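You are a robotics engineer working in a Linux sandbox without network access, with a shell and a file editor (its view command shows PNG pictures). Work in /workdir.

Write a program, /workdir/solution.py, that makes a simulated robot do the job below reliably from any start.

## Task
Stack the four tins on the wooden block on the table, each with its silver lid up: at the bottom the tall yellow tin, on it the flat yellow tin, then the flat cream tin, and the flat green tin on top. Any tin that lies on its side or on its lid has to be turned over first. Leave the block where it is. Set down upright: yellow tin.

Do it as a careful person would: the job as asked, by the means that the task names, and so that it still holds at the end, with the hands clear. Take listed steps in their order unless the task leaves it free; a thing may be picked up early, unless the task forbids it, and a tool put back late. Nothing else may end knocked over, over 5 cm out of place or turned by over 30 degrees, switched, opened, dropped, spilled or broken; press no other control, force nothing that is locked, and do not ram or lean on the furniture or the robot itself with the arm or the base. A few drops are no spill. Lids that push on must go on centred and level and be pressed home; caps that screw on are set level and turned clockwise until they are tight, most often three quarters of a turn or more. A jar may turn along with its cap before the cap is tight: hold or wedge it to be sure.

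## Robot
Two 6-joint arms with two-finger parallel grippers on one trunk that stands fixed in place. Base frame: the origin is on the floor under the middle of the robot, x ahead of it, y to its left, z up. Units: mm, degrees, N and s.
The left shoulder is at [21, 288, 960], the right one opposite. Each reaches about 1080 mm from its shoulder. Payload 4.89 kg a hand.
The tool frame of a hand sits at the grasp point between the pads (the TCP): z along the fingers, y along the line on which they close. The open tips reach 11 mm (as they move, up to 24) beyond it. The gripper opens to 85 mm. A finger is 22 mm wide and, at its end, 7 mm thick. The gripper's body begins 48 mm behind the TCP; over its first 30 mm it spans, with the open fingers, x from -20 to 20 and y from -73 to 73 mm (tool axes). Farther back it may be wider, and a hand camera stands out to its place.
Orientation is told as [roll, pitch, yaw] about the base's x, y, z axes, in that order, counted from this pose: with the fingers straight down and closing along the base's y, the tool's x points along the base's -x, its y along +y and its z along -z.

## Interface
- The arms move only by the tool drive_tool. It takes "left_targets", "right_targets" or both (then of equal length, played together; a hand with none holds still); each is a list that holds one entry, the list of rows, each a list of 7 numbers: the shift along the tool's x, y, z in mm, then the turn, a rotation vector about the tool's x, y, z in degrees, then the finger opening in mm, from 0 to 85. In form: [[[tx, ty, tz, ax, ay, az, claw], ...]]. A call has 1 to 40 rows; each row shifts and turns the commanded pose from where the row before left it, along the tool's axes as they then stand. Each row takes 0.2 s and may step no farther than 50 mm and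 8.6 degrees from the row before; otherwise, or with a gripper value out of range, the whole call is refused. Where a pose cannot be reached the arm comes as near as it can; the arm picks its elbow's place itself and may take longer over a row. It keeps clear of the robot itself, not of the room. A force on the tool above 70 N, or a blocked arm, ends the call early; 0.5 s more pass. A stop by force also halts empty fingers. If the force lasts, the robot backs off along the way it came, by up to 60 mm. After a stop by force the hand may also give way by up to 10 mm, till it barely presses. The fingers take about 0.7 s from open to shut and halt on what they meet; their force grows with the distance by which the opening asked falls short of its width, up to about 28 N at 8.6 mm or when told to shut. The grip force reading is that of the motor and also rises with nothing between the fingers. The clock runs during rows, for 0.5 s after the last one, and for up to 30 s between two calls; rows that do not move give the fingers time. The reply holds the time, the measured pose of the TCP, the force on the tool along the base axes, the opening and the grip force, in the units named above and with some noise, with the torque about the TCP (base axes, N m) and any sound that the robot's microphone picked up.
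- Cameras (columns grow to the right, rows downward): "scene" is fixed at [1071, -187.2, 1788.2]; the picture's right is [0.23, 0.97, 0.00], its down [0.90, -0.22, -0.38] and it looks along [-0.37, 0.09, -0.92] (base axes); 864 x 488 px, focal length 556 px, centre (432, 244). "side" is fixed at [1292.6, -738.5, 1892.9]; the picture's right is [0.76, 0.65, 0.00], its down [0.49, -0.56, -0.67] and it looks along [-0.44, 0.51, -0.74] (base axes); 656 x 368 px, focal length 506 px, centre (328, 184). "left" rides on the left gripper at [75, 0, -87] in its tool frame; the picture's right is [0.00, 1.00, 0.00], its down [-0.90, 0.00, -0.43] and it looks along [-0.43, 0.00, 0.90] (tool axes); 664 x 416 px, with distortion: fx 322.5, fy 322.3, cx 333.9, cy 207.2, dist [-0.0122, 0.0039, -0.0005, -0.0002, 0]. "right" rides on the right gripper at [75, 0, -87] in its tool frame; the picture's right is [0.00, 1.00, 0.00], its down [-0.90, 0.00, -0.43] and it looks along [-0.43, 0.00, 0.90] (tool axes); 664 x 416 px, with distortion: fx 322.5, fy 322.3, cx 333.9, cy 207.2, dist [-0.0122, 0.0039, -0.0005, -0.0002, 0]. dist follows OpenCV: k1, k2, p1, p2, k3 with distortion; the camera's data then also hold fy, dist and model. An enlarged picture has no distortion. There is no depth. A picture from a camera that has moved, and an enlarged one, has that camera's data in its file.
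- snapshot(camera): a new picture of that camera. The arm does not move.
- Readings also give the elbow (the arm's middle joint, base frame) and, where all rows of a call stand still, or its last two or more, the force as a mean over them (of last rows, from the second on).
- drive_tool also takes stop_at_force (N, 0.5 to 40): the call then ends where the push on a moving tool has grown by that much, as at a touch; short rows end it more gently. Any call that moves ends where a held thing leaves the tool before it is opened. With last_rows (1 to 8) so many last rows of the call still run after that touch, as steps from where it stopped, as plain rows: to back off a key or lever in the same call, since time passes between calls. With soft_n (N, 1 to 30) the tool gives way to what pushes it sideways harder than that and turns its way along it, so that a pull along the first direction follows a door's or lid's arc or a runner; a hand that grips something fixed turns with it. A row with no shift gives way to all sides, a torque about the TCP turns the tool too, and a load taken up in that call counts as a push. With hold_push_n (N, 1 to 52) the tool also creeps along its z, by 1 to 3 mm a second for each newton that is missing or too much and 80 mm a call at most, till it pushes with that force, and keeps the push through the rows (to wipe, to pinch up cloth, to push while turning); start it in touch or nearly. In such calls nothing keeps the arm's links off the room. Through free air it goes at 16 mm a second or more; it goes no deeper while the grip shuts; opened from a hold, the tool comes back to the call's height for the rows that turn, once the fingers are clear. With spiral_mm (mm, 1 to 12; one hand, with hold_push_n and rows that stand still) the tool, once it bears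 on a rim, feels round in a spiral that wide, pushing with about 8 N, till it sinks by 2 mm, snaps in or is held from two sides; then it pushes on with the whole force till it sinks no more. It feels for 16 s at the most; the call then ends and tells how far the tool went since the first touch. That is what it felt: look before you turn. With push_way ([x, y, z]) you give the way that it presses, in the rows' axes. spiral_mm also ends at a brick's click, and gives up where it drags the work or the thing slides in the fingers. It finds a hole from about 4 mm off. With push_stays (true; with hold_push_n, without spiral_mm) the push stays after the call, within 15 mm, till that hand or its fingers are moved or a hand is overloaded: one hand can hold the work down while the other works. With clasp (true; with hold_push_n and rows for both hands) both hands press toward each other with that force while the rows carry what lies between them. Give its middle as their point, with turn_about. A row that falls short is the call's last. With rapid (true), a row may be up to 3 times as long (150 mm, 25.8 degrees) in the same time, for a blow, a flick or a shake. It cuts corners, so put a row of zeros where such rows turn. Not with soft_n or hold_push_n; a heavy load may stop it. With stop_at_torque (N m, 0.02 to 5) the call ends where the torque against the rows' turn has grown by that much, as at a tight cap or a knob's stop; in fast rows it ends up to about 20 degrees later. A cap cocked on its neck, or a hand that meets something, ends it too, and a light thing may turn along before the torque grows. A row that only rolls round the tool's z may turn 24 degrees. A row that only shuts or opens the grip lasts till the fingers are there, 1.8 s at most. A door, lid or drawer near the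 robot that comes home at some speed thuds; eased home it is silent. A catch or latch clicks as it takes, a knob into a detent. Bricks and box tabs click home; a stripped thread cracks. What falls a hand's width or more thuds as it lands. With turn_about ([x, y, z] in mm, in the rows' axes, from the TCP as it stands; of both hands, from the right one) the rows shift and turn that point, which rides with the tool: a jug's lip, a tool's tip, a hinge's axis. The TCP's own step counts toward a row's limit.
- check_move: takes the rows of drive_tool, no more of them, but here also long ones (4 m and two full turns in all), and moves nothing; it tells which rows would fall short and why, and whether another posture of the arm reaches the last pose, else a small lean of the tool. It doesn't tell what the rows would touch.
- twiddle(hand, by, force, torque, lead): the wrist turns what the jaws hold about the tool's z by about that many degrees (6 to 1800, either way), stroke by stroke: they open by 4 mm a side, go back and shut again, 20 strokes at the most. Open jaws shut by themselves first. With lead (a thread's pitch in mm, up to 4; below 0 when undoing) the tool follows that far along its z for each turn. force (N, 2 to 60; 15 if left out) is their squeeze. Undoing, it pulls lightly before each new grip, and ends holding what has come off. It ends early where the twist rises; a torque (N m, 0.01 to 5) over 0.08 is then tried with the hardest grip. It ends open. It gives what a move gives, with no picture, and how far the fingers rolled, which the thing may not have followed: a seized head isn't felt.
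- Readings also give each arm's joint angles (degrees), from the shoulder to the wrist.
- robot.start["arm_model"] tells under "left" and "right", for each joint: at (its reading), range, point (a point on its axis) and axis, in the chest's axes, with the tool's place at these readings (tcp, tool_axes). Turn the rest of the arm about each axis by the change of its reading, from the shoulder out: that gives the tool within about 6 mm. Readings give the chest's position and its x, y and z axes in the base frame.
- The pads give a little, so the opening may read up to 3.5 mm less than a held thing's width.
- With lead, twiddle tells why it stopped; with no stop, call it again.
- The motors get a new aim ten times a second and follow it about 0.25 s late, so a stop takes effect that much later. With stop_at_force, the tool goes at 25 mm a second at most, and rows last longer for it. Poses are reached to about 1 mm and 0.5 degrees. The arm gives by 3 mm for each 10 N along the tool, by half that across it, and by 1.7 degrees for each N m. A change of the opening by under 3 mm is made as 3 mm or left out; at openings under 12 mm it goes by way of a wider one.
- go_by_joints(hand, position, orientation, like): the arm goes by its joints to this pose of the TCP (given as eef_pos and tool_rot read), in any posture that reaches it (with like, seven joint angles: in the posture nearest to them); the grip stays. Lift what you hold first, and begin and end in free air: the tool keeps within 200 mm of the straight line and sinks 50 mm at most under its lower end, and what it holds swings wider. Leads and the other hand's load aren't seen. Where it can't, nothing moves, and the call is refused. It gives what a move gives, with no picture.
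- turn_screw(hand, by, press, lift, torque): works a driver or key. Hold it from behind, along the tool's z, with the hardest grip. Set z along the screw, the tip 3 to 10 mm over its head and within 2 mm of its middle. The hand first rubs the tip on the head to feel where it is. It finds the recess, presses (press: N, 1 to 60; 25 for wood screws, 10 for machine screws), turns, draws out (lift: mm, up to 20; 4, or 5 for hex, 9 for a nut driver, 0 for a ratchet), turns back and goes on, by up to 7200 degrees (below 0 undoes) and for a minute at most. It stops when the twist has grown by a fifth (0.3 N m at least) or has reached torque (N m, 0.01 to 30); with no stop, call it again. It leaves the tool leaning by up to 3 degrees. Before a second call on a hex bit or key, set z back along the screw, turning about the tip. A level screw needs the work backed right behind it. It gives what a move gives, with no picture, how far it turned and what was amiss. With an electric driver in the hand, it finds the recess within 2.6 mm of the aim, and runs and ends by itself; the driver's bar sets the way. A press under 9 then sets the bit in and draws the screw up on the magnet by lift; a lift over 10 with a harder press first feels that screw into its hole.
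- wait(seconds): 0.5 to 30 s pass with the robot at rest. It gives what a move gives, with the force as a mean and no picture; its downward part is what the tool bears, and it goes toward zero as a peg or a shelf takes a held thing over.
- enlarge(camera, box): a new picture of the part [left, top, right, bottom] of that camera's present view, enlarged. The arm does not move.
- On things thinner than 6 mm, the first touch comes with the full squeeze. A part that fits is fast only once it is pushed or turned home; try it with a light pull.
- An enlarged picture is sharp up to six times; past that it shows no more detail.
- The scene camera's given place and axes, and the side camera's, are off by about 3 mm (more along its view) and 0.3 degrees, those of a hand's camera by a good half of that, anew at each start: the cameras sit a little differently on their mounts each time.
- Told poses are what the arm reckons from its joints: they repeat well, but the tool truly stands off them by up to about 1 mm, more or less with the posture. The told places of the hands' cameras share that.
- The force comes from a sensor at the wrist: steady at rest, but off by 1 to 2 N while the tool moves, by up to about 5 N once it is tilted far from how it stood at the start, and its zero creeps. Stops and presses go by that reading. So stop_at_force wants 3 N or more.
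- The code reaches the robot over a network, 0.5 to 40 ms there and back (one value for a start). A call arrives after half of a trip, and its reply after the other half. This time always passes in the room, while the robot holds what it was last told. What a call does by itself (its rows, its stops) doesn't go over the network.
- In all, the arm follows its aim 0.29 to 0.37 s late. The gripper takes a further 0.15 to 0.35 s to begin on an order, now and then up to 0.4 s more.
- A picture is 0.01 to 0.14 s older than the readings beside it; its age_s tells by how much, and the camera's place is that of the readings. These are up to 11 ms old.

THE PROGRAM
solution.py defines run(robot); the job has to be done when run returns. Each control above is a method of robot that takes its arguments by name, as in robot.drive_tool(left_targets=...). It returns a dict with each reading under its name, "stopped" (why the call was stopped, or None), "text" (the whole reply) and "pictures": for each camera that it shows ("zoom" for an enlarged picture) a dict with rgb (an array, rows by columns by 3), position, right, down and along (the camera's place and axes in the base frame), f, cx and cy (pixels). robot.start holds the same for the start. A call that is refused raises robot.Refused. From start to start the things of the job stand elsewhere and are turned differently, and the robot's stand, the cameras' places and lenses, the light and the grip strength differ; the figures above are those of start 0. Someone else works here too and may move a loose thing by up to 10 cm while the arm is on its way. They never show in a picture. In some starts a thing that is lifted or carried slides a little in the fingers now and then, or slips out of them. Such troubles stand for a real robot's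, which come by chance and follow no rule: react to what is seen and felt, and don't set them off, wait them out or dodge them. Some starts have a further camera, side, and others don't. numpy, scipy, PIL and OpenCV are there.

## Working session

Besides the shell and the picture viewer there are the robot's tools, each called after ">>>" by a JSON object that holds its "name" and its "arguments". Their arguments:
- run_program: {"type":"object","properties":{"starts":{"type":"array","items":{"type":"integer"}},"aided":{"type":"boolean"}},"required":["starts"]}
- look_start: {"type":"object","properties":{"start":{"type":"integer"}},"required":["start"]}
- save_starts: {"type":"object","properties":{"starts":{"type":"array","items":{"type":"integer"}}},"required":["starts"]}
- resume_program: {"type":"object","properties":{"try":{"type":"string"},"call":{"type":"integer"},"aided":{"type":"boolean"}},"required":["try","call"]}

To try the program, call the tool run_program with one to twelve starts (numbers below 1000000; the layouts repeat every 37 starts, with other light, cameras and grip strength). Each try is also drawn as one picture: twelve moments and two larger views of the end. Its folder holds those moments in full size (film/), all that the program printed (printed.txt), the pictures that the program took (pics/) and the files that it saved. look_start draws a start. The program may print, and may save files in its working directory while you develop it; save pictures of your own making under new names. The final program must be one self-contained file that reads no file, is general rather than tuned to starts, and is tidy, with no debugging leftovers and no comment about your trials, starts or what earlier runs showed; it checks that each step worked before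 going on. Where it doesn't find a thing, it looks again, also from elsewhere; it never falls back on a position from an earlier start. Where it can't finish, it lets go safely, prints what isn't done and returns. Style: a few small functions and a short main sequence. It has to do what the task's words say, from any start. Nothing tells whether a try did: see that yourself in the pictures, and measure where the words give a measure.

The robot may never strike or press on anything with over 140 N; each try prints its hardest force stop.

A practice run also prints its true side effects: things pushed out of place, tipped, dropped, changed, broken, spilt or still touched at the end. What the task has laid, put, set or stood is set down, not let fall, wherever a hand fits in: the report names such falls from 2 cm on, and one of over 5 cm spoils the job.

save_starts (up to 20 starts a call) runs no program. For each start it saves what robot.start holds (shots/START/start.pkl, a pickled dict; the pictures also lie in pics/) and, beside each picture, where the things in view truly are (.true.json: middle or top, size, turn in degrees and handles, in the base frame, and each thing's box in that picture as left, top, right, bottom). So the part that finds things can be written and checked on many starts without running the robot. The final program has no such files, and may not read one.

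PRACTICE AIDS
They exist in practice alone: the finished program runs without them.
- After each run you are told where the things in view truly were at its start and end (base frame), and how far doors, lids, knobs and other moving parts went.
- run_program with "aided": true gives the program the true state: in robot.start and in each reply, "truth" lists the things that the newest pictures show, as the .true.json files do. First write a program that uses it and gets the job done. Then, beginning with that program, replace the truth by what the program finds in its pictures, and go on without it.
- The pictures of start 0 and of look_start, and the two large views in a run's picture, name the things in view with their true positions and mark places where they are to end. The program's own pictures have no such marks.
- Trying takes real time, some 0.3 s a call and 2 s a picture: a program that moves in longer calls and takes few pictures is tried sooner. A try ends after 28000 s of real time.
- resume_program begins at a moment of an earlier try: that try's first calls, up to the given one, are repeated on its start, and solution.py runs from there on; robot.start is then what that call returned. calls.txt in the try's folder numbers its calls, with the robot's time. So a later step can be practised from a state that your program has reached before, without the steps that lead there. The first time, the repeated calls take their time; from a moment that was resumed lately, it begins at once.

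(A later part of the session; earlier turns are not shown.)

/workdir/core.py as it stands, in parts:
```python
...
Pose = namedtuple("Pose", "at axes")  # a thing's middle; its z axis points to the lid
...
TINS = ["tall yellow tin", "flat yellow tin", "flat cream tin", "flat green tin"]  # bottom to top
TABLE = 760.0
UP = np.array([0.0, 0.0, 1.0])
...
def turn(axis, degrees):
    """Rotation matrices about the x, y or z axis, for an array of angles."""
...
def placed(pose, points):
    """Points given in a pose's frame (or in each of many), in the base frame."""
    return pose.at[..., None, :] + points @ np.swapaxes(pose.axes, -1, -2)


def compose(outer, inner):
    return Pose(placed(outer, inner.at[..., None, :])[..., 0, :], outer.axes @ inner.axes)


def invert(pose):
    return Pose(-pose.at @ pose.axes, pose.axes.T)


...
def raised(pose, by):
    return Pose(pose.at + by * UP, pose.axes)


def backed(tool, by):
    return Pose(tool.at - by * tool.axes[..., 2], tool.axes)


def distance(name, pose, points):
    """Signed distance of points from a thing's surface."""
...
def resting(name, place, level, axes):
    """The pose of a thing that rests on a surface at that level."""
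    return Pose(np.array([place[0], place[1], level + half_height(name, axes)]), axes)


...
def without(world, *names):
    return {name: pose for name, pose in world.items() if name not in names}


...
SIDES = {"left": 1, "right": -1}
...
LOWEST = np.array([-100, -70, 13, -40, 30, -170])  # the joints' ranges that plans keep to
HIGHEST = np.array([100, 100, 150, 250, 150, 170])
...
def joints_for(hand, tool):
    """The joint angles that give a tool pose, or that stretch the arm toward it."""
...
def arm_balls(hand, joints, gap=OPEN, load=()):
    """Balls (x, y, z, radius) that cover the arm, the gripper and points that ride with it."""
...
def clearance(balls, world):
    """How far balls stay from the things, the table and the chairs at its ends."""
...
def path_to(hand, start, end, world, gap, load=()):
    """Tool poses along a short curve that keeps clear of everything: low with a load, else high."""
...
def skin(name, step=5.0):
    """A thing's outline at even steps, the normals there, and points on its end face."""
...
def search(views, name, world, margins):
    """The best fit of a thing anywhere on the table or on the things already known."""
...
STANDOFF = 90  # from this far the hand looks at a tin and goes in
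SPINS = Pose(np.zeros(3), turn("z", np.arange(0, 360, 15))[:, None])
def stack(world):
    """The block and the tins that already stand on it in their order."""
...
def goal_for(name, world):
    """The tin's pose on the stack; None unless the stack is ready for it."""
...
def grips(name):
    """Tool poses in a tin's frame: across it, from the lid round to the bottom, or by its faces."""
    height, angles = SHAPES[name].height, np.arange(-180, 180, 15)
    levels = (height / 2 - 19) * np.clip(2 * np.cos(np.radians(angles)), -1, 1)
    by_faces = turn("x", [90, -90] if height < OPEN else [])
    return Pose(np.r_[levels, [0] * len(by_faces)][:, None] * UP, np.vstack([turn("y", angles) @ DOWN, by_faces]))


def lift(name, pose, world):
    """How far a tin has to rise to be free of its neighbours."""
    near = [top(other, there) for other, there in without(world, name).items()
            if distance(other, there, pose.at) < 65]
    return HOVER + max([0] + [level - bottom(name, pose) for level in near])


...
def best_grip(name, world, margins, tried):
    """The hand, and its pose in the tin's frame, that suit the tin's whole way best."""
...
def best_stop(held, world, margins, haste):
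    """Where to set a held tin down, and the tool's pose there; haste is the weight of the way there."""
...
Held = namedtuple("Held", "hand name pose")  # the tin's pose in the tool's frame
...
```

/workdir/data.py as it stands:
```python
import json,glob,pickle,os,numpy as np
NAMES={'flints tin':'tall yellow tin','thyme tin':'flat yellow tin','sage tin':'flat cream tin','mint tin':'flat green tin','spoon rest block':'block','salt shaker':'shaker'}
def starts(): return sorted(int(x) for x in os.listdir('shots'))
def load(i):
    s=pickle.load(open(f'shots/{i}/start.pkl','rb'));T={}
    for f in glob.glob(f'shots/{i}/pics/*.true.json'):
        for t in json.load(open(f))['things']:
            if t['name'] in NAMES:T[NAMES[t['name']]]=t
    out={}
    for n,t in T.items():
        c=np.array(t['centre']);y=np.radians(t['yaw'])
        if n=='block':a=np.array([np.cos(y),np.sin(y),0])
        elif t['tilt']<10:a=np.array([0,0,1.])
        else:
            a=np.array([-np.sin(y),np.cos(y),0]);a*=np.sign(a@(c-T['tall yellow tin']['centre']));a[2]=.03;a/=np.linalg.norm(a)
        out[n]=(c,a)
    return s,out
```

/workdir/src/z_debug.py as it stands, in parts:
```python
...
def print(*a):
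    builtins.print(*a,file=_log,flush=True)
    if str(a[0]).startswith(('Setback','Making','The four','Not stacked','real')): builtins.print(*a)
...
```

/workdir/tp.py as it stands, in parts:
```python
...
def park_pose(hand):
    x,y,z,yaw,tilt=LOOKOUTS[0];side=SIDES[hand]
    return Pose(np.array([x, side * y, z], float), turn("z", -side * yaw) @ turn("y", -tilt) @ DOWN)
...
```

>>> {"name": "run_program", "arguments": {"starts": [1,4,6,7,8,9], "aided": true}}

```text
start 1: the program ran to its end; ended at 411 s after 212 calls; force stops 0; side effects: none; picture: runs/011_start1/film.png
truly, at the start (base frame, mm): flints tin middle [964.0, 251.0, 810.0], turned 157.0 degrees; spoon rest block middle [881.0, -85.0, 780.0], turned 112.0 degrees; thyme tin middle [852.0, -244.0, 785.0], turned 58.0 degrees; sage tin middle [920.0, 199.0, 793.0], turned 158.0 degrees; mint tin middle [984.0, 313.0, 793.0], turned 157.0 degrees
truly, at the end (base frame, mm): flints tin middle [881.0, -85.0, 850.0], turned 112.0 degrees; spoon rest block middle [881.0, -85.0, 780.0], turned 112.0 degrees; thyme tin middle [880.0, -84.0, 925.0], turned 77.0 degrees; sage tin middle [880.0, -85.0, 975.0], turned -101.0 degrees; mint tin middle [880.0, -85.0, 1025.0], turned 93.0 degrees
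truly, parts that move: table leaf turns from 0 (shut) to 88 (open) degrees: -0 at the start, -0 to -0 on the way, -0 at the end
Setback: the fingers met something on the way to the flat yellow tin.
The four tins are stacked on the block.
real 778 cpu 67 robot 411.0 calls 212

start 4: the program ran to its end; ended at 365 s after 191 calls; force stops 0; side effects: none; picture: runs/011_start4/film.png
truly, at the start (base frame, mm): flints tin middle [906.0, 79.0, 810.0], turned 3.0 degrees; spoon rest block middle [851.0, -127.0, 780.0], turned 49.0 degrees; thyme tin middle [720.0, -317.0, 785.0], turned -133.0 degrees; sage tin middle [893.0, 143.0, 793.0], turned 4.0 degrees; mint tin middle [899.0, 13.0, 793.0], turned 3.0 degrees
truly, at the end (base frame, mm): flints tin middle [851.0, -127.0, 850.0], turned 19.0 degrees; spoon rest block middle [851.0, -127.0, 780.0], turned 49.0 degrees; thyme tin middle [851.0, -128.0, 925.0], turned -120.0 degrees; sage tin middle [852.0, -127.0, 975.0], turned -120.0 degrees; mint tin middle [853.0, -128.0, 1025.0], turned 111.0 degrees
truly, parts that move: table leaf turns from 0 (shut) to 88 (open) degrees: -0 at the start, -0 to -0 on the way, -0 at the end
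Setback: the flat yellow tin is no longer where it was.
The four tins are stacked on the block.
real 701 cpu 65 robot 364.7 calls 191

start 6: the program ran to its end; ended at 272 s after 141 calls; force stops 0; side effects: none; picture: runs/011_start6/film.png
truly, at the start (base frame, mm): flints tin middle [728.0, 217.0, 810.0], turned 127.0 degrees; spoon rest block middle [761.0, -28.0, 780.0], turned -111.0 degrees; thyme tin middle [743.0, -292.0, 785.0], turned 128.0 degrees; sage tin middle [680.0, 173.0, 793.0], turned 127.0 degrees; mint tin middle [783.0, 252.0, 792.0], turned 128.0 degrees
truly, at the end (base frame, mm): flints tin middle [761.0, -28.0, 850.0], turned 113.0 degrees; spoon rest block middle [761.0, -28.0, 780.0], turned -111.0 degrees; thyme tin middle [761.0, -28.0, 925.0], turned 143.0 degrees; sage tin middle [759.0, -26.0, 975.0], turned -129.0 degrees; mint tin middle [758.0, -26.0, 1025.0], turned -52.0 degrees
truly, parts that move: table leaf turns from 0 (shut) to 88 (open) degrees: -0 at the start, -0 to -0 on the way, -0 at the end
The four tins are stacked on the block.
real 551 cpu 59 robot 271.8 calls 141

start 7: the program ran to its end; ended at 349 s after 183 calls; force stops 0; side effects: none; picture: runs/011_start7/film.png
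truly, at the start (base frame, mm): flints tin middle [949.0, 161.0, 810.0], turned 130.0 degrees; spoon rest block middle [872.0, -203.0, 780.0], turned -50.0 degrees; thyme tin middle [666.0, -323.0, 785.0], turned -129.0 degrees; sage tin middle [897.0, 123.0, 793.0], turned 130.0 degrees; mint tin middle [993.0, 209.0, 793.0], turned 129.0 degrees
truly, at the end (base frame, mm): flints tin middle [873.0, -203.0, 850.0], turned 84.0 degrees; spoon rest block middle [872.0, -203.0, 780.0], turned -50.0 degrees; thyme tin middle [874.0, -203.0, 925.0], turned -130.0 degrees; sage tin middle [875.0, -202.0, 975.0], turned -143.0 degrees; mint tin middle [874.0, -203.0, 1025.0], turned 78.0 degrees
truly, parts that move: table leaf turns from 0 (shut) to 88 (open) degrees: -0 at the start, -0 to -0 on the way, -0 at the end
The four tins are stacked on the block.
real 722 cpu 68 robot 348.3 calls 183

start 8: the program ran to its end; ended at 446 s after 216 calls; force stops 0; side effects: none; picture: runs/011_start8/film.png
truly, at the start (base frame, mm): flints tin middle [934.0, 109.0, 810.0], turned 46.0 degrees; spoon rest block middle [815.0, -140.0, 780.0], turned 175.0 degrees; thyme tin middle [917.0, -236.0, 785.0], turned 86.0 degrees; sage tin middle [891.0, 157.0, 792.0], turned 47.0 degrees; mint tin middle [985.0, 67.0, 793.0], turned 46.0 degrees
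truly, at the end (base frame, mm): flints tin middle [817.0, -140.0, 850.0], turned 46.0 degrees; spoon rest block middle [815.0, -140.0, 780.0], turned 175.0 degrees; thyme tin middle [818.0, -140.0, 925.0], turned 101.0 degrees; sage tin middle [820.0, -139.0, 975.0], turned -115.0 degrees; mint tin middle [821.0, -139.0, 1025.0], turned -28.0 degrees
truly, parts that move: table leaf turns from 0 (shut) to 88 (open) degrees: -0 at the start, -0 to -0 on the way, -0 at the end
Setback: the flat cream tin has slipped out of the fingers.
Setback: the flat cream tin has slipped out of the fingers.
Setback: the flat green tin has slipped out of the fingers.
Setback: the flat green tin has slipped out of the fingers.
The four tins are stacked on the block.
real 858 cpu 77 robot 445.0 calls 216

start 9: the program ran to its end; ended at 407 s after 210 calls; force stops 0; side effects: none; picture: runs/011_start9/film.png
truly, at the start (base frame, mm): flints tin middle [951.0, 88.0, 810.0], turned 126.0 degrees; spoon rest block middle [816.0, -87.0, 780.0], turned -129.0 degrees; thyme tin middle [735.0, -276.0, 785.0], turned -95.0 degrees; sage tin middle [896.0, 54.0, 793.0], turned 127.0 degrees; mint tin middle [1011.0, 117.0, 793.0], turned 127.0 degrees
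truly, at the end (base frame, mm): flints tin middle [816.0, -87.0, 850.0], turned 111.0 degrees; spoon rest block middle [816.0, -87.0, 780.0], turned -129.0 degrees; thyme tin middle [818.0, -88.0, 925.0], turned -80.0 degrees; sage tin middle [819.0, -88.0, 975.0], turned -75.0 degrees; mint tin middle [819.0, -88.0, 1025.0], turned 142.0 degrees
truly, parts that move: table leaf turns from 0 (shut) to 88 (open) degrees: -0 at the start, -0 to -0 on the way, -0 at the end
Setback: the flat green tin is no longer where it was.
The four tins are stacked on the block.
real 820 cpu 67 robot 406.3 calls 210
```

```bash
cd /workdir && cat > brief.py <<'EOF'
import sys,re
for f in sys.argv[1:]:
    print('==',f)
    for l in open(f'runs/{f}/debug.txt'):
        if re.match(r'\s+(c\d+ |block)',l) or 'force on the tool changed' in l or 'has_slid False' in l or re.search(r'recover $',l) or ('look_closely' in l and 'None' not in l) or 'lower True' in l or 'best_stop haste 0.3' in l or 'pick_up' in l and 'firm True' in l: continue
        if ' survey ' in l:
            if '[2-6 ' in l: continue
            qs=[w for w in l.split('survey')[1].split() if not w.startswith('sha') and ('*' in w or float(w.split(':')[1].split('/')[0])<0.38)]
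            if not qs: continue
            l=l.split('survey')[0]+'survey '+' '.join(qs)
        l=re.sub(r' cpu \d+','',l.rstrip()).replace('in tool ','').replace('; the commanded pose is now the measured one','').replace('flat ','').replace(' tin','')
        l=re.sub(r'\s+',' ',l).replace('[ ','[').replace('. ',' ')
        print(l[:150])
EOF
python3 brief.py 011_start{1,4,6,7,8,9}; grep -B4 -A4 "met something" runs/011_start1/debug.txt | cut -c1-300
```

```text
== 011_start1
Setback: the fingers met something on the way to the yellow.
[40-44 t=96.6] survey yel:-0.08/2082 yel*:0.58/2325
[51-52 t=118.1] has_slid True q 0.54/0.21 of 384 [12.8 -0.6 18.2] e=-28.9 gap 66.0 firm True fyel err[-1.1 -1.3 -0.6] tilt 1/0
[172-173 t=341.9] has_slid True q 0.51/0.07 of 397 [12.6 -0.1 40.9] e=-14.5 gap 63.3 firm False fgre err[-0.7 -1.2 -0.3] tilt 1/0
[165-173 t=341.9] pick_up green right [12.6 -0.1 40.9] e=-14.5 gap 63.3 firm False q [35 71 28 113 87 -10.]
 best_stop haste 15 from [755.3 236.8 789.7] [-0 -0 1.] -> [760 240 785.] [0 0 1.] q [35 73 23 111 87 -10.]
The fours are stacked on the block.
real 778 robot 411.0 calls 212
== 011_start4
[31-32 t=73.7] look_closely yellow yel:-0.00/471 None
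Setback: the yellow is no longer where it was.
[36-40 t=85.7] survey yel:-0.21/2585 yel*:0.52/2554
[75-76 t=161.7] has_slid True q 0.40/0.39 of 300 [8.5 -1.7 -2.8] e=-37.7 gap 65.9 firm True fcre err[-5.4 -1 5.7] tilt 30/33
The fours are stacked on the block.
real 701 robot 364.7 calls 191
== 011_start6
[17-18 t=47.8] has_slid True q 0.58/0.45 of 526 [10.5 -1.4 32.7] e=-14.6 gap 71.1 firm True tyel err[0.1 -1.3 0.7] tilt 0/0
[69-70 t=146.8] has_slid True q 0.26/0.01 of 306 [7.9 -0.1 12.3] e=-41.3 gap 65.2 firm True fcre err[1.7 -0.2 0.6] tilt 4/4
The fours are stacked on the block.
real 551 robot 271.8 calls 141
== 011_start7
[139-140 t=278.2] has_slid True q 0.53/0.52 of 307 [3.4 -2.3 4.1] e=-38.6 gap 65.9 firm True fgre err[3.3 -1.2 1.9] tilt 57/61
The fours are stacked on the block.
real 722 robot 348.3 calls 183
== 011_start8
[65-66 t=146.3] has_slid True q 0.44/0.42 of 302 [5.8 2.4 2.8] e=-38.3 gap 65.2 firm True fcre err[-3.9 1.2 1.8] tilt 51/55
 call 90 t=194.8 stopped in row 8 (right hand): the held thing left the tool {} [792.6, 16.4, 952.1] [0.4, -0.2, 0.1] 54.8
Setback: the cream has slipped out of the fingers.
[94-98 t=207.3] survey cre*:0.59/2579
 call 105 t=226.6 stopped in row 7 (right hand): the held thing left the tool {} [762.6, 61.0, 832.5] [0.6, -0.2, 0.0] 54.5
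Setback: the cream has slipped out of the fingers.
[109-113 t=239.6] survey cre*:0.60/2578
[144-145 t=304.7] has_slid True q 0.47/0.03 of 295 [-23 1.3 33.5] e=52.7 gap 63.5 firm False fgre err[-2.6 -2.5 -1.2] tilt 23/26
[137-145 t=304.7] pick_up green left [-23 1.3 33.5] e=52.7 gap 63.5 firm False q [9 69 38 132 73 148.]
 best_stop haste 15 from [974.4 70.5 794.8] [0.3 -0.3 0.9] -> [970 70 785.] [0 0 1.] q [3 69 52 156 48 137.]
 call 167 t=351.2 stopped in row 10 (left hand): the held thing left the tool {} [949.8, 4.3, 934.8] [-0.4, 0.1, 2.4] 54.5
Setback: the green has slipped out of the fingers.
[171-175 t=364.6] survey gre*:0.58/2271
 call 182 t=383.9 stopped in row 7 (left hand): the held thing left the tool {} [957.6, 38.4, 833.7] [-0.4, 0.3, 3.1] 53.9
Setback: the green has slipped out of the fingers.
[186-190 t=396.9] survey gre*:0.59/2327
The fours are stacked on the block.
real 858 robot 445.0 calls 216
== 011_start9
[175-176 t=346.3] look_closely green gre:-0.05/484 None
Setback: the green is no longer where it was.
[180-184 t=359.3] survey gre:-0.17/2573 gre*:0.63/2583
The fours are stacked on the block.
real 820 robot 406.3 calls 210
[28-32 t=72.6 cpu 1] survey blo:0.60/3923 yel:0.58/3940 yel:0.58/2174 cre:0.55/2367 gre:0.63/2372 sha:0.43/2636
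      block err[-1.3 -2.4 -0. ] tilt 0/0 | tyel err[-1.3  0.3  0. ] tilt 0/0 | fyel err[-1.9 -2.4  0. ] tilt 0/0 | fcre err[ 1.5  1.3 -0. ] tilt 90/88 | fgre err[ 0.9 -1.3 -0. ] tilt 90/88 | shaker err[ 2.5 -0.2  0. ] tilt 0/0
[33-34 t=79.9 cpu 0] look_closely flat yellow tin yel:0.61/473 [ 850.9 -244.8  785. ] [0. 0. 1.] err[-1.1 -0.8  0. ]
    call 36 t=84.3 stopped in row 10 (right hand): the force on the tool changed by as much as was asked; the commanded pose now lies on the row's line, as far along as the tool got {} [843.5, -244.8, 822.8] [0.8, 0.9, 2.4] 85.2
Setback: the fingers met something on the way to the flat yellow tin.
[36-39 t=91.6 cpu 0] recover 
[40-44 t=96.6 cpu 5] survey blo:0.60/3948 yel:0.58/3940 yel:-0.08/2082 cre:0.56/2367 gre:0.64/2363 sha:0.44/2641 yel*:0.58/2325
      block err[-0.9 -2.5 -0. ] tilt 0/0 | tyel err[-1.3  0.1  0. ] tilt 0/0 | fyel err[-2.  -2.8 -0. ] tilt 0/0 | fcre err[ 1.1  1.5 -0. ] tilt 90/88 | fgre err[ 0.6 -1.2 -0. ] tilt 90/88 | shaker err[ 2.3 -0.2  0. ] tilt 0/0
[45-46 t=107.2 cpu 0] look_closely flat yellow tin yel:0.62/477 [ 831.  -297.1  785. ] [0. 0. 1.] err[-1.  -1.1 -0. ]
```

View /workdir/runs/011_start8/film.png

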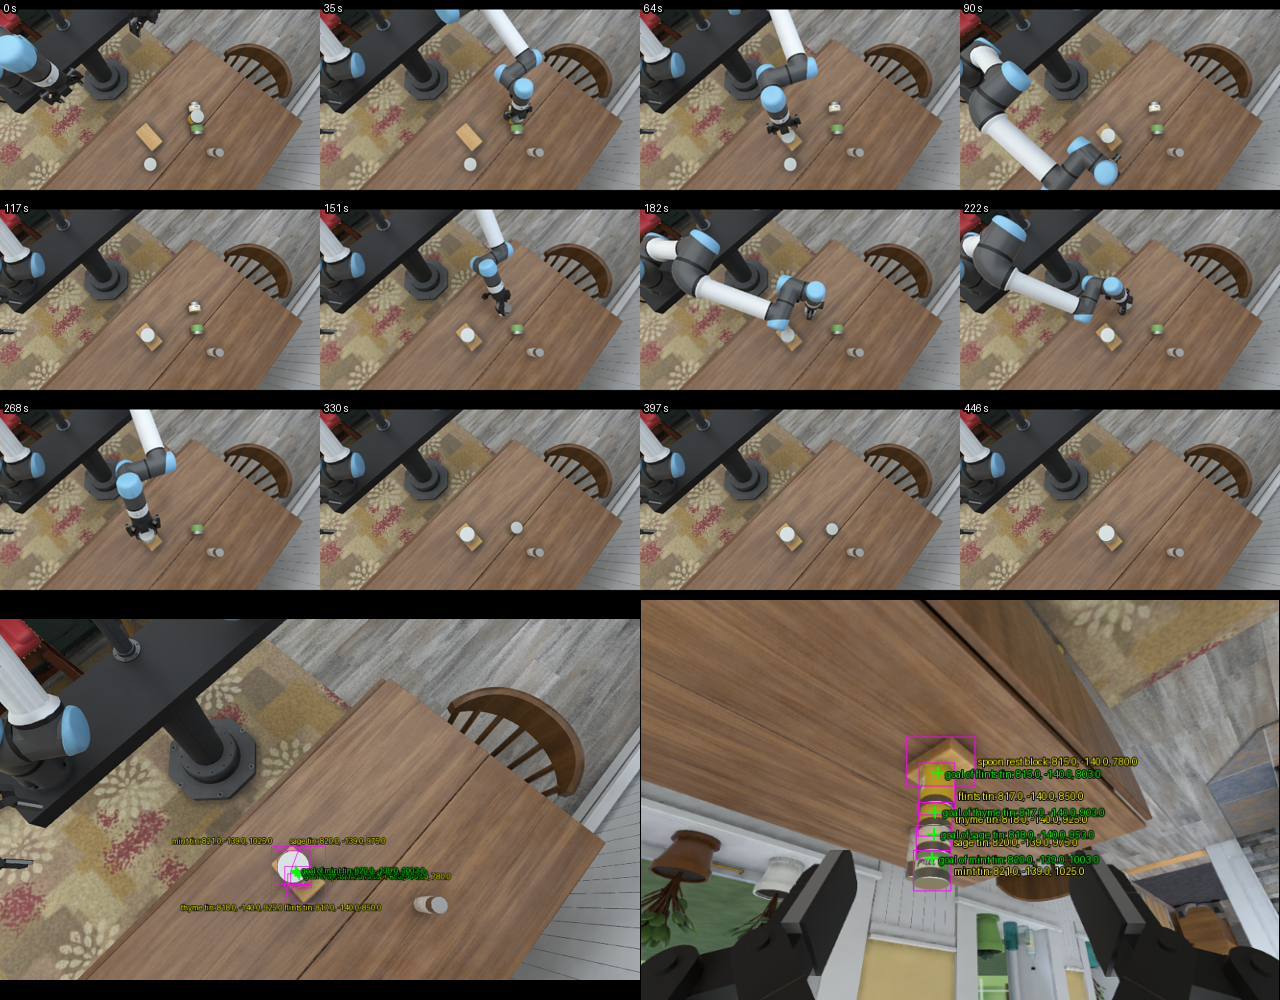

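```bash
cd /workdir && cat > mc.py <<'EOF'
import sys
from tp import *
seed=int(sys.argv[1]);N=int(sys.argv[2]);far=float(sys.argv[3]);rng=np.random.default_rng(seed);bad=0;moves=[]
for i in range(N):
    b=np.array([rng.uniform(720,990),rng.uniform(-300,0),780]);w={'block':Pose(b,turn('z',rng.uniform(0,180)))}
    k=rng.integers(1,4)
    for n in TINS[:k]: w[n]=goal_for(n,w)
    name=TINS[k]
    while True:
        st=rng.choice(3,p=[.3,.2,.5]);axes=[np.eye(3),turn('x',180),turn('z',rng.uniform(0,360))@turn('y',90)][st]
        p=resting(name,b[:2]+rng.uniform(-260,260,2),TABLE,axes)
        pts=placed(p,np.vstack([skin(name)[0]+z*UP for z in(-25,0,25)]));d=distance('block',w['block'],pts).min()
        if 0<d<far and p.at[0]>640: break
    w[name]=p;ww=dict(w);n=0;res='ok'
    try:
        while name not in stack(w):
            n+=1
            if n>6: res='loop';break
            hand,hold=best_grip(name,w,M,[]);t0=compose(w[name],hold);q0=raised(t0,lift(name,w[name],w));held=Held(hand,name,invert(hold))
            path_to(hand,park_pose(hand),backed(t0,STANDOFF),w,85)
            target,t1=best_stop(held,{**w,name:compose(q0,held.pose)},M,.3)
            ld=placed(held.pose,np.vstack([skin(name)[0][::3]+z*UP for z in(-25,0,25)]))
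            path_to(hand,q0,raised(t1,lift(name,target,w)),without(w,name),65,ld);w[name]=target
    except Trouble as e: res=str(e)[:22]
    moves.append(n)
    if res!='ok': bad+=1;print(i,res,'move',n,'block',b[:2].round(),'k',k,'rel',(p.at-b)[:2].round(),'in block',((p.at-b)@ww['block'].axes)[:2].round(),'axis',p.axes[:,2],'gap %.0f'%d)
print('bad',bad,'of',N,'moves',np.bincount(moves))
EOF
export OMP_NUM_THREADS=1; (timeout 560 python3 mc.py 1 100 20 > o1.txt & timeout 560 python3 mc.py 2 100 150 > o2.txt; wait; cat o1.txt o2.txt)
```

```text
3 there is no way to tak move 1 block [ 856. -295.] k 2 rel [77. 44.] in block [ 46. -76.] axis [ 0. -0. -1.] gap 4
6 there is no way to tak move 1 block [ 987. -178.] k 1 rel [ 56. 119.] in block [129.  25.] axis [-0.5  0.9  0. ] gap 19
13 there is no way to tak move 1 block [889. -95.] k 2 rel [ 40. -71.] in block [-13. -80.] axis [0. 0. 1.] gap 8
14 there is no way to tak move 1 block [ 780. -266.] k 1 rel [-76. -43.] in block [-27.  83.] axis [ 0.9 -0.5  0. ] gap 2
20 there is no way to tak move 1 block [ 945. -226.] k 1 rel [ 76. -87.] in block [-115.   15.] axis [0. 0. 1.] gap 12
22 there is no way to tak move 1 block [ 888. -126.] k 1 rel [ 94. -78.] in block [-117.  -36.] axis [-0.5 -0.9  0. ] gap 10
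23 there is no way to tak move 1 block [ 985. -199.] k 2 rel [ 55. 114.] in block [109.  65.] axis [ 0.5 -0.8  0. ] gap 7
24 there is no way to tak move 1 block [891. -21.] k 3 rel [104.  21.] in block [-67. -82.] axis [0. 0. 1.] gap 10
26 there is no way to tak move 1 block [ 906. -120.] k 1 rel [50. 97.] in block [ 64. -88.] axis [ 0. -0. -1.] gap 15
28 there is no way to tak move 1 block [ 795. -104.] k 1 rel [113. -43.] in block [-117.  -33.] axis [ 0. -1.  0.] gap 6
37 there is no way to tak move 1 block [ 987. -134.] k 3 rel [  9. 124.] in block [119. -36.] axis [-1.  0.  0.] gap 17
39 there is no way to tak move 1 block [ 855. -248.] k 3 rel [ 87. -32.] in block [-27. -89.] axis [ 0.9 -0.4  0. ] gap 13
41 there is no way to tak move 1 block [ 767. -131.] k 1 rel [72. 49.] in block [ 23. -84.] axis [0. 0. 1.] gap 11
42 there is no way to tak move 1 block [ 965. -103.] k 2 rel [55. 64.] in block [-34. -77.] axis [0. 0. 1.] gap 4
43 there is no way to tak move 1 block [ 844. -244.] k 2 rel [-73. -51.] in block [37. 81.] axis [-1.  -0.1  0. ] gap 0
52 there is no way to tak move 1 block [ 947. -288.] k 1 rel [102. -64.] in block [-119.   21.] axis [1.  0.2 0. ] gap 11
57 there is no way to tak move 1 block [ 921. -288.] k 2 rel [ 81. -71.] in block [-108.    2.] axis [ 0. -0. -1.] gap 5
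58 there is no way to tak move 1 block [857. -78.] k 2 rel [106. -21.] in block [-77. -76.] axis [ 0. -0. -1.] gap 5
65 there is no way to tak move 1 block [ 968. -173.] k 3 rel [ 47. 105.] in block [102.  53.] axis [ 0. -1.  0.] gap 6
66 there is no way to tak move 1 block [ 981. -152.] k 1 rel [ 16. -86.] in block [-35.  80.] axis [ 0.2 -1.   0. ] gap 5
67 there is no way to tak move 1 block [870. -73.] k 2 rel [ 84. 102.] in block [114.  66.] axis [ 0.9 -0.4  0. ] gap 20
83 there is no way to tak move 1 block [ 989. -256.] k 3 rel [67. 80.] in block [ 49. -92.] axis [ 0. -0. -1.] gap 20
90 there is no way to tak move 1 block [ 864. -210.] k 3 rel [108.  -9.] in block [ 77. -76.] axis [0. 0. 1.] gap 6
96 there is no way to tak move 1 block [914. -85.] k 3 rel [93. 12.] in block [ 53. -78.] axis [ 0.8 -0.7  0. ] gap 6
97 there is no way to tak move 1 block [914. -97.] k 2 rel [ 40. -86.] in block [-35. -88.] axis [ 1.  -0.2  0. ] gap 10
bad 25 of 100 moves [ 0 49  9 41  1]
2 there is no way to tak move 1 block [ 771. -196.] k 3 rel [221. -15.] in block [ -23. -220.] axis [-0.4  0.9  0. ] gap 140
4 there is no way to tak move 1 block [ 894. -178.] k 3 rel [204.  59.] in block [  48. -207.] axis [-0.9  0.4  0. ] gap 130
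8 there is no way to tak move 1 block [ 923. -128.] k 1 rel [98. 29.] in block [  -9. -102.] axis [0.1 1.  0. ] gap 21
13 there is no way to tak move 1 block [ 908. -274.] k 3 rel [100. 204.] in block [212. -81.] axis [-0.7 -0.7  0. ] gap 115
16 there is no way to tak move 1 block [919. -35.] k 1 rel [ 212. -119.] in block [ 158. -185.] axis [-0.1 -1.   0. ] gap 131
19 there is no way to tak move 1 block [ 936. -116.] k 2 rel [ 89. 121.] in block [150.   7.] axis [-0.6  0.8  0. ] gap 42
26 there is no way to tak move 1 block [ 975. -267.] k 1 rel [  -4. -223.] in block [-219.  -45.] axis [-0.6  0.8  0. ] gap 109
29 there is no way to tak move 1 block [940. -25.] k 2 rel [140.  84.] in block [ -71. -147.] axis [ 0. -0. -1.] gap 74
35 there is no way to tak move 1 block [981. -47.] k 1 rel [123.  67.] in block [  61. -126.] axis [ 0. -0. -1.] gap 54
50 there is no way to tak move 1 block [ 728. -163.] k 3 rel [243.  47.] in block [ 141. -203.] axis [ 0.2 -1.   0. ] gap 145
51 there is no way to tak move 1 block [ 805. -234.] k 3 rel [147.  -7.] in block [-123.  -81.] axis [-0.7 -0.7  0. ] gap 28
56 there is no way to tak move 1 block [968. -33.] k 1 rel [223.  85.] in block [239.   4.] axis [0. 0. 1.] gap 136
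67 there is no way to tak move 1 block [970. -37.] k 1 rel [105. 101.] in block [115. -88.] axis [-0.3 -1.   0. ] gap 30
69 there is no way to tak move 1 block [824. -57.] k 3 rel [ 71. -44.] in block [ 12. -82.] axis [0.1 1.  0. ] gap 2
70 there is no way to tak move 1 block [ 843. -238.] k 2 rel [231.  26.] in block [-165. -164.] axis [-0.8 -0.5  0. ] gap 126
73 there is no way to tak move 1 block [ 862. -274.] k 2 rel [  35. -213.] in block [-198.   85.] axis [ 0. -0. -1.] gap 104
80 there is no way to tak move 1 block [ 817. -163.] k 2 rel [184.  74.] in block [  95. -174.] axis [1.  0.3 0. ] gap 109
85 there is no way to tak move 1 block [949. -24.] k 3 rel [187. 156.] in block [188. 154.] axis [ 1.  -0.2  0. ] gap 125
92 there is no way to tak move 1 block [ 817. -241.] k 3 rel [195. 116.] in block [ -91. -208.] axis [-1.  0.  0.] gap 129
bad 19 of 100 moves [ 0 40 21 39]
```

```bash
cd /workdir && cat > mc2.py <<'EOF'
import sys,pickle
from tp import *
import core
def cases(seed,N,far):
    rng=np.random.default_rng(seed);out=[]
    for i in range(N):
        b=np.array([rng.uniform(720,990),rng.uniform(-300,0),780]);w={'block':Pose(b,turn('z',rng.uniform(0,180)))}
        k=rng.integers(1,4)
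        for n in TINS[:k]: w[n]=goal_for(n,w)
        name=TINS[k]
        while True:
            st=rng.choice(3,p=[.3,.2,.5]);axes=[np.eye(3),turn('x',180),turn('z',rng.uniform(0,360))@turn('y',90)][st]
            p=resting(name,b[:2]+rng.uniform(-260,260,2),TABLE,axes)
            pts=placed(p,np.vstack([skin(name)[0]+z*UP for z in(-25,0,25)]));d=distance('block',w['block'],pts).min()
            if 0<d<far and p.at[0]>640: break
        w[name]=p;out.append((name,w))
    return out
def able(name,w,gap=85,shift=((0,0),),need=3,stand=90,lo=LOWEST,hi=HIGHEST,nostack=False,yaws=(0,),upmax=-.2):
    rest=without(w,name)
    if nostack: rest={'block':w['block']}
    for yaw in yaws:
      pose=Pose(w[name].at,turn('z',yaw)@w[name].axes)
      for back,up in shift:
        for hand in SIDES:
            G=grips(name);tools=raised(backed(compose(pose,compose(SPINS,G)),back),up)
            st=[tools,backed(tools,stand/2),backed(tools,stand),raised(tools,42)]
            j=np.stack([joints_for(hand,s) for s in st]);play=np.minimum(j-lo,hi-j).min(-1).min(0)
            ok=(play>0)&(tools.axes[...,2,2]<upmax)
            face=np.abs(G.axes[:,2,1])>.7
            for f in (0,1):
                m=ok&(face==f)
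                if m.any() and clearance(arm_balls(hand,j[:,m],85 if gap==85 else gap-16*f),rest).min(0).max()>need: return True
    return False
if __name__=='__main__':
  s=load(0)[0];print([(j['at'],j['range']) for j in s['arm_model']['left']['joints']] if 'joints' in s['arm_model']['left'] else s['arm_model']['left'])
  for far in (20,150):
    cs=cases(3,300,far);bad=[c for c in cs if not able(*c)];print('far',far,'bad',len(bad))
    lo=np.array([-100,-70,8,-60,12,-190]);hi=np.array([100,110,150,260,168,190])
    for lab,k in dict(joints=dict(lo=lo,hi=hi),gap=dict(gap=74),back=dict(shift=((10,0),)),up=dict(shift=((0,12),)),both=dict(shift=((10,0),(0,12),(8,8))),need=dict(need=-1),stand=dict(stand=40),nostack=dict(nostack=True),yaw=dict(yaws=(-20,20)),level=dict(upmax=.1),
        all=dict(lo=lo,hi=hi,gap=74,shift=((0,0),(10,0),(0,12),(8,8))),all_yaw=dict(lo=lo,hi=hi,gap=74,shift=((0,0),(10,0),(0,12),(8,8)),yaws=(0,-20,20)),all_nostack=dict(lo=lo,hi=hi,gap=74,shift=((0,0),(10,0),(0,12),(8,8)),nostack=True)).items():
        print('  ',lab,sum(not able(*c,**k) for c in bad),flush=True)
EOF
export OMP_NUM_THREADS=1; timeout 570 python3 mc2.py
```

```text
{'at': [16.5, 7.18, 0.0, 83.68, 90.83, 89.79, 16.52], 'range': [[-170.0, 170.0], [-95.0, 112.0], [0.0, 0.0], [2.0, 164.0], [-66.0, 273.0], [-170.0, 170.0], [-175.0, 175.0]], 'point': [[60.0, 420.0, 0.0], [20.8, 287.7, 0.0], [20.8, 287.7, 0.0], [108.9, 398.2, 421.7], [484.7, 286.9, 415.8], [448.7, 165.1, 415.8], [544.4, 136.4, 315.8]], 'axis': [[0.0, 0.0, -1.0], [0.284, 0.9588, 0.0], [0.0, 0.0, 0.0], [0.284, 0.9588, 0.0], [-0.284, -0.9588, 0.0], [0.9588, -0.284, -0.0004], [0.0014, 0.0033, 1.0]], 'slides': [False, False, False, False, False, False, False], 'tcp': [544.2, 135.9, 173.7], 'tool_axes': [[-1.0, -0.0003, 0.0014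], [-0.0003, 1.0, -0.0033], [-0.0014, -0.0033, -1.0]]}
far 20 bad 84
   joints 1
   gap 74
   back 64
   up 56
   both 48
   need 67
   stand 80
   nostack 24
   yaw 73
   level 84
   all 0
   all_yaw 0
   all_nostack 0
far 150 bad 50
   joints 0
   gap 46
   back 41
   up 42
   both 38
   need 45
   stand 49
   nostack 29
   yaw 42
   level 50
   all 0
   all_yaw 0
   all_nostack 0
```

```bash
cd /workdir && sed -i 's/lo=np.array(\[-100,-70,8,-60,12,-190\]);hi=np.array(\[100,110,150,260,168,190\])/lo=np.array([-100,-70,11.6,-60,12,-173]);hi=np.array([100,110,150,260,168,173])/; s/^  s=load.*$//' mc2.py && export OMP_NUM_THREADS=1; timeout 570 python3 mc2.py
```

```text
far 20 bad 84
   joints 81
   gap 74
   back 64
   up 56
   both 48
   need 67
   stand 80
   nostack 24
   yaw 73
   level 84
   all 40
   all_yaw 33
   all_nostack 7
far 150 bad 50
   joints 50
   gap 46
   back 41
   up 42
   both 38
   need 45
   stand 49
   nostack 29
   yaw 42
   level 50
   all 36
   all_yaw 29
   all_nostack 21
```

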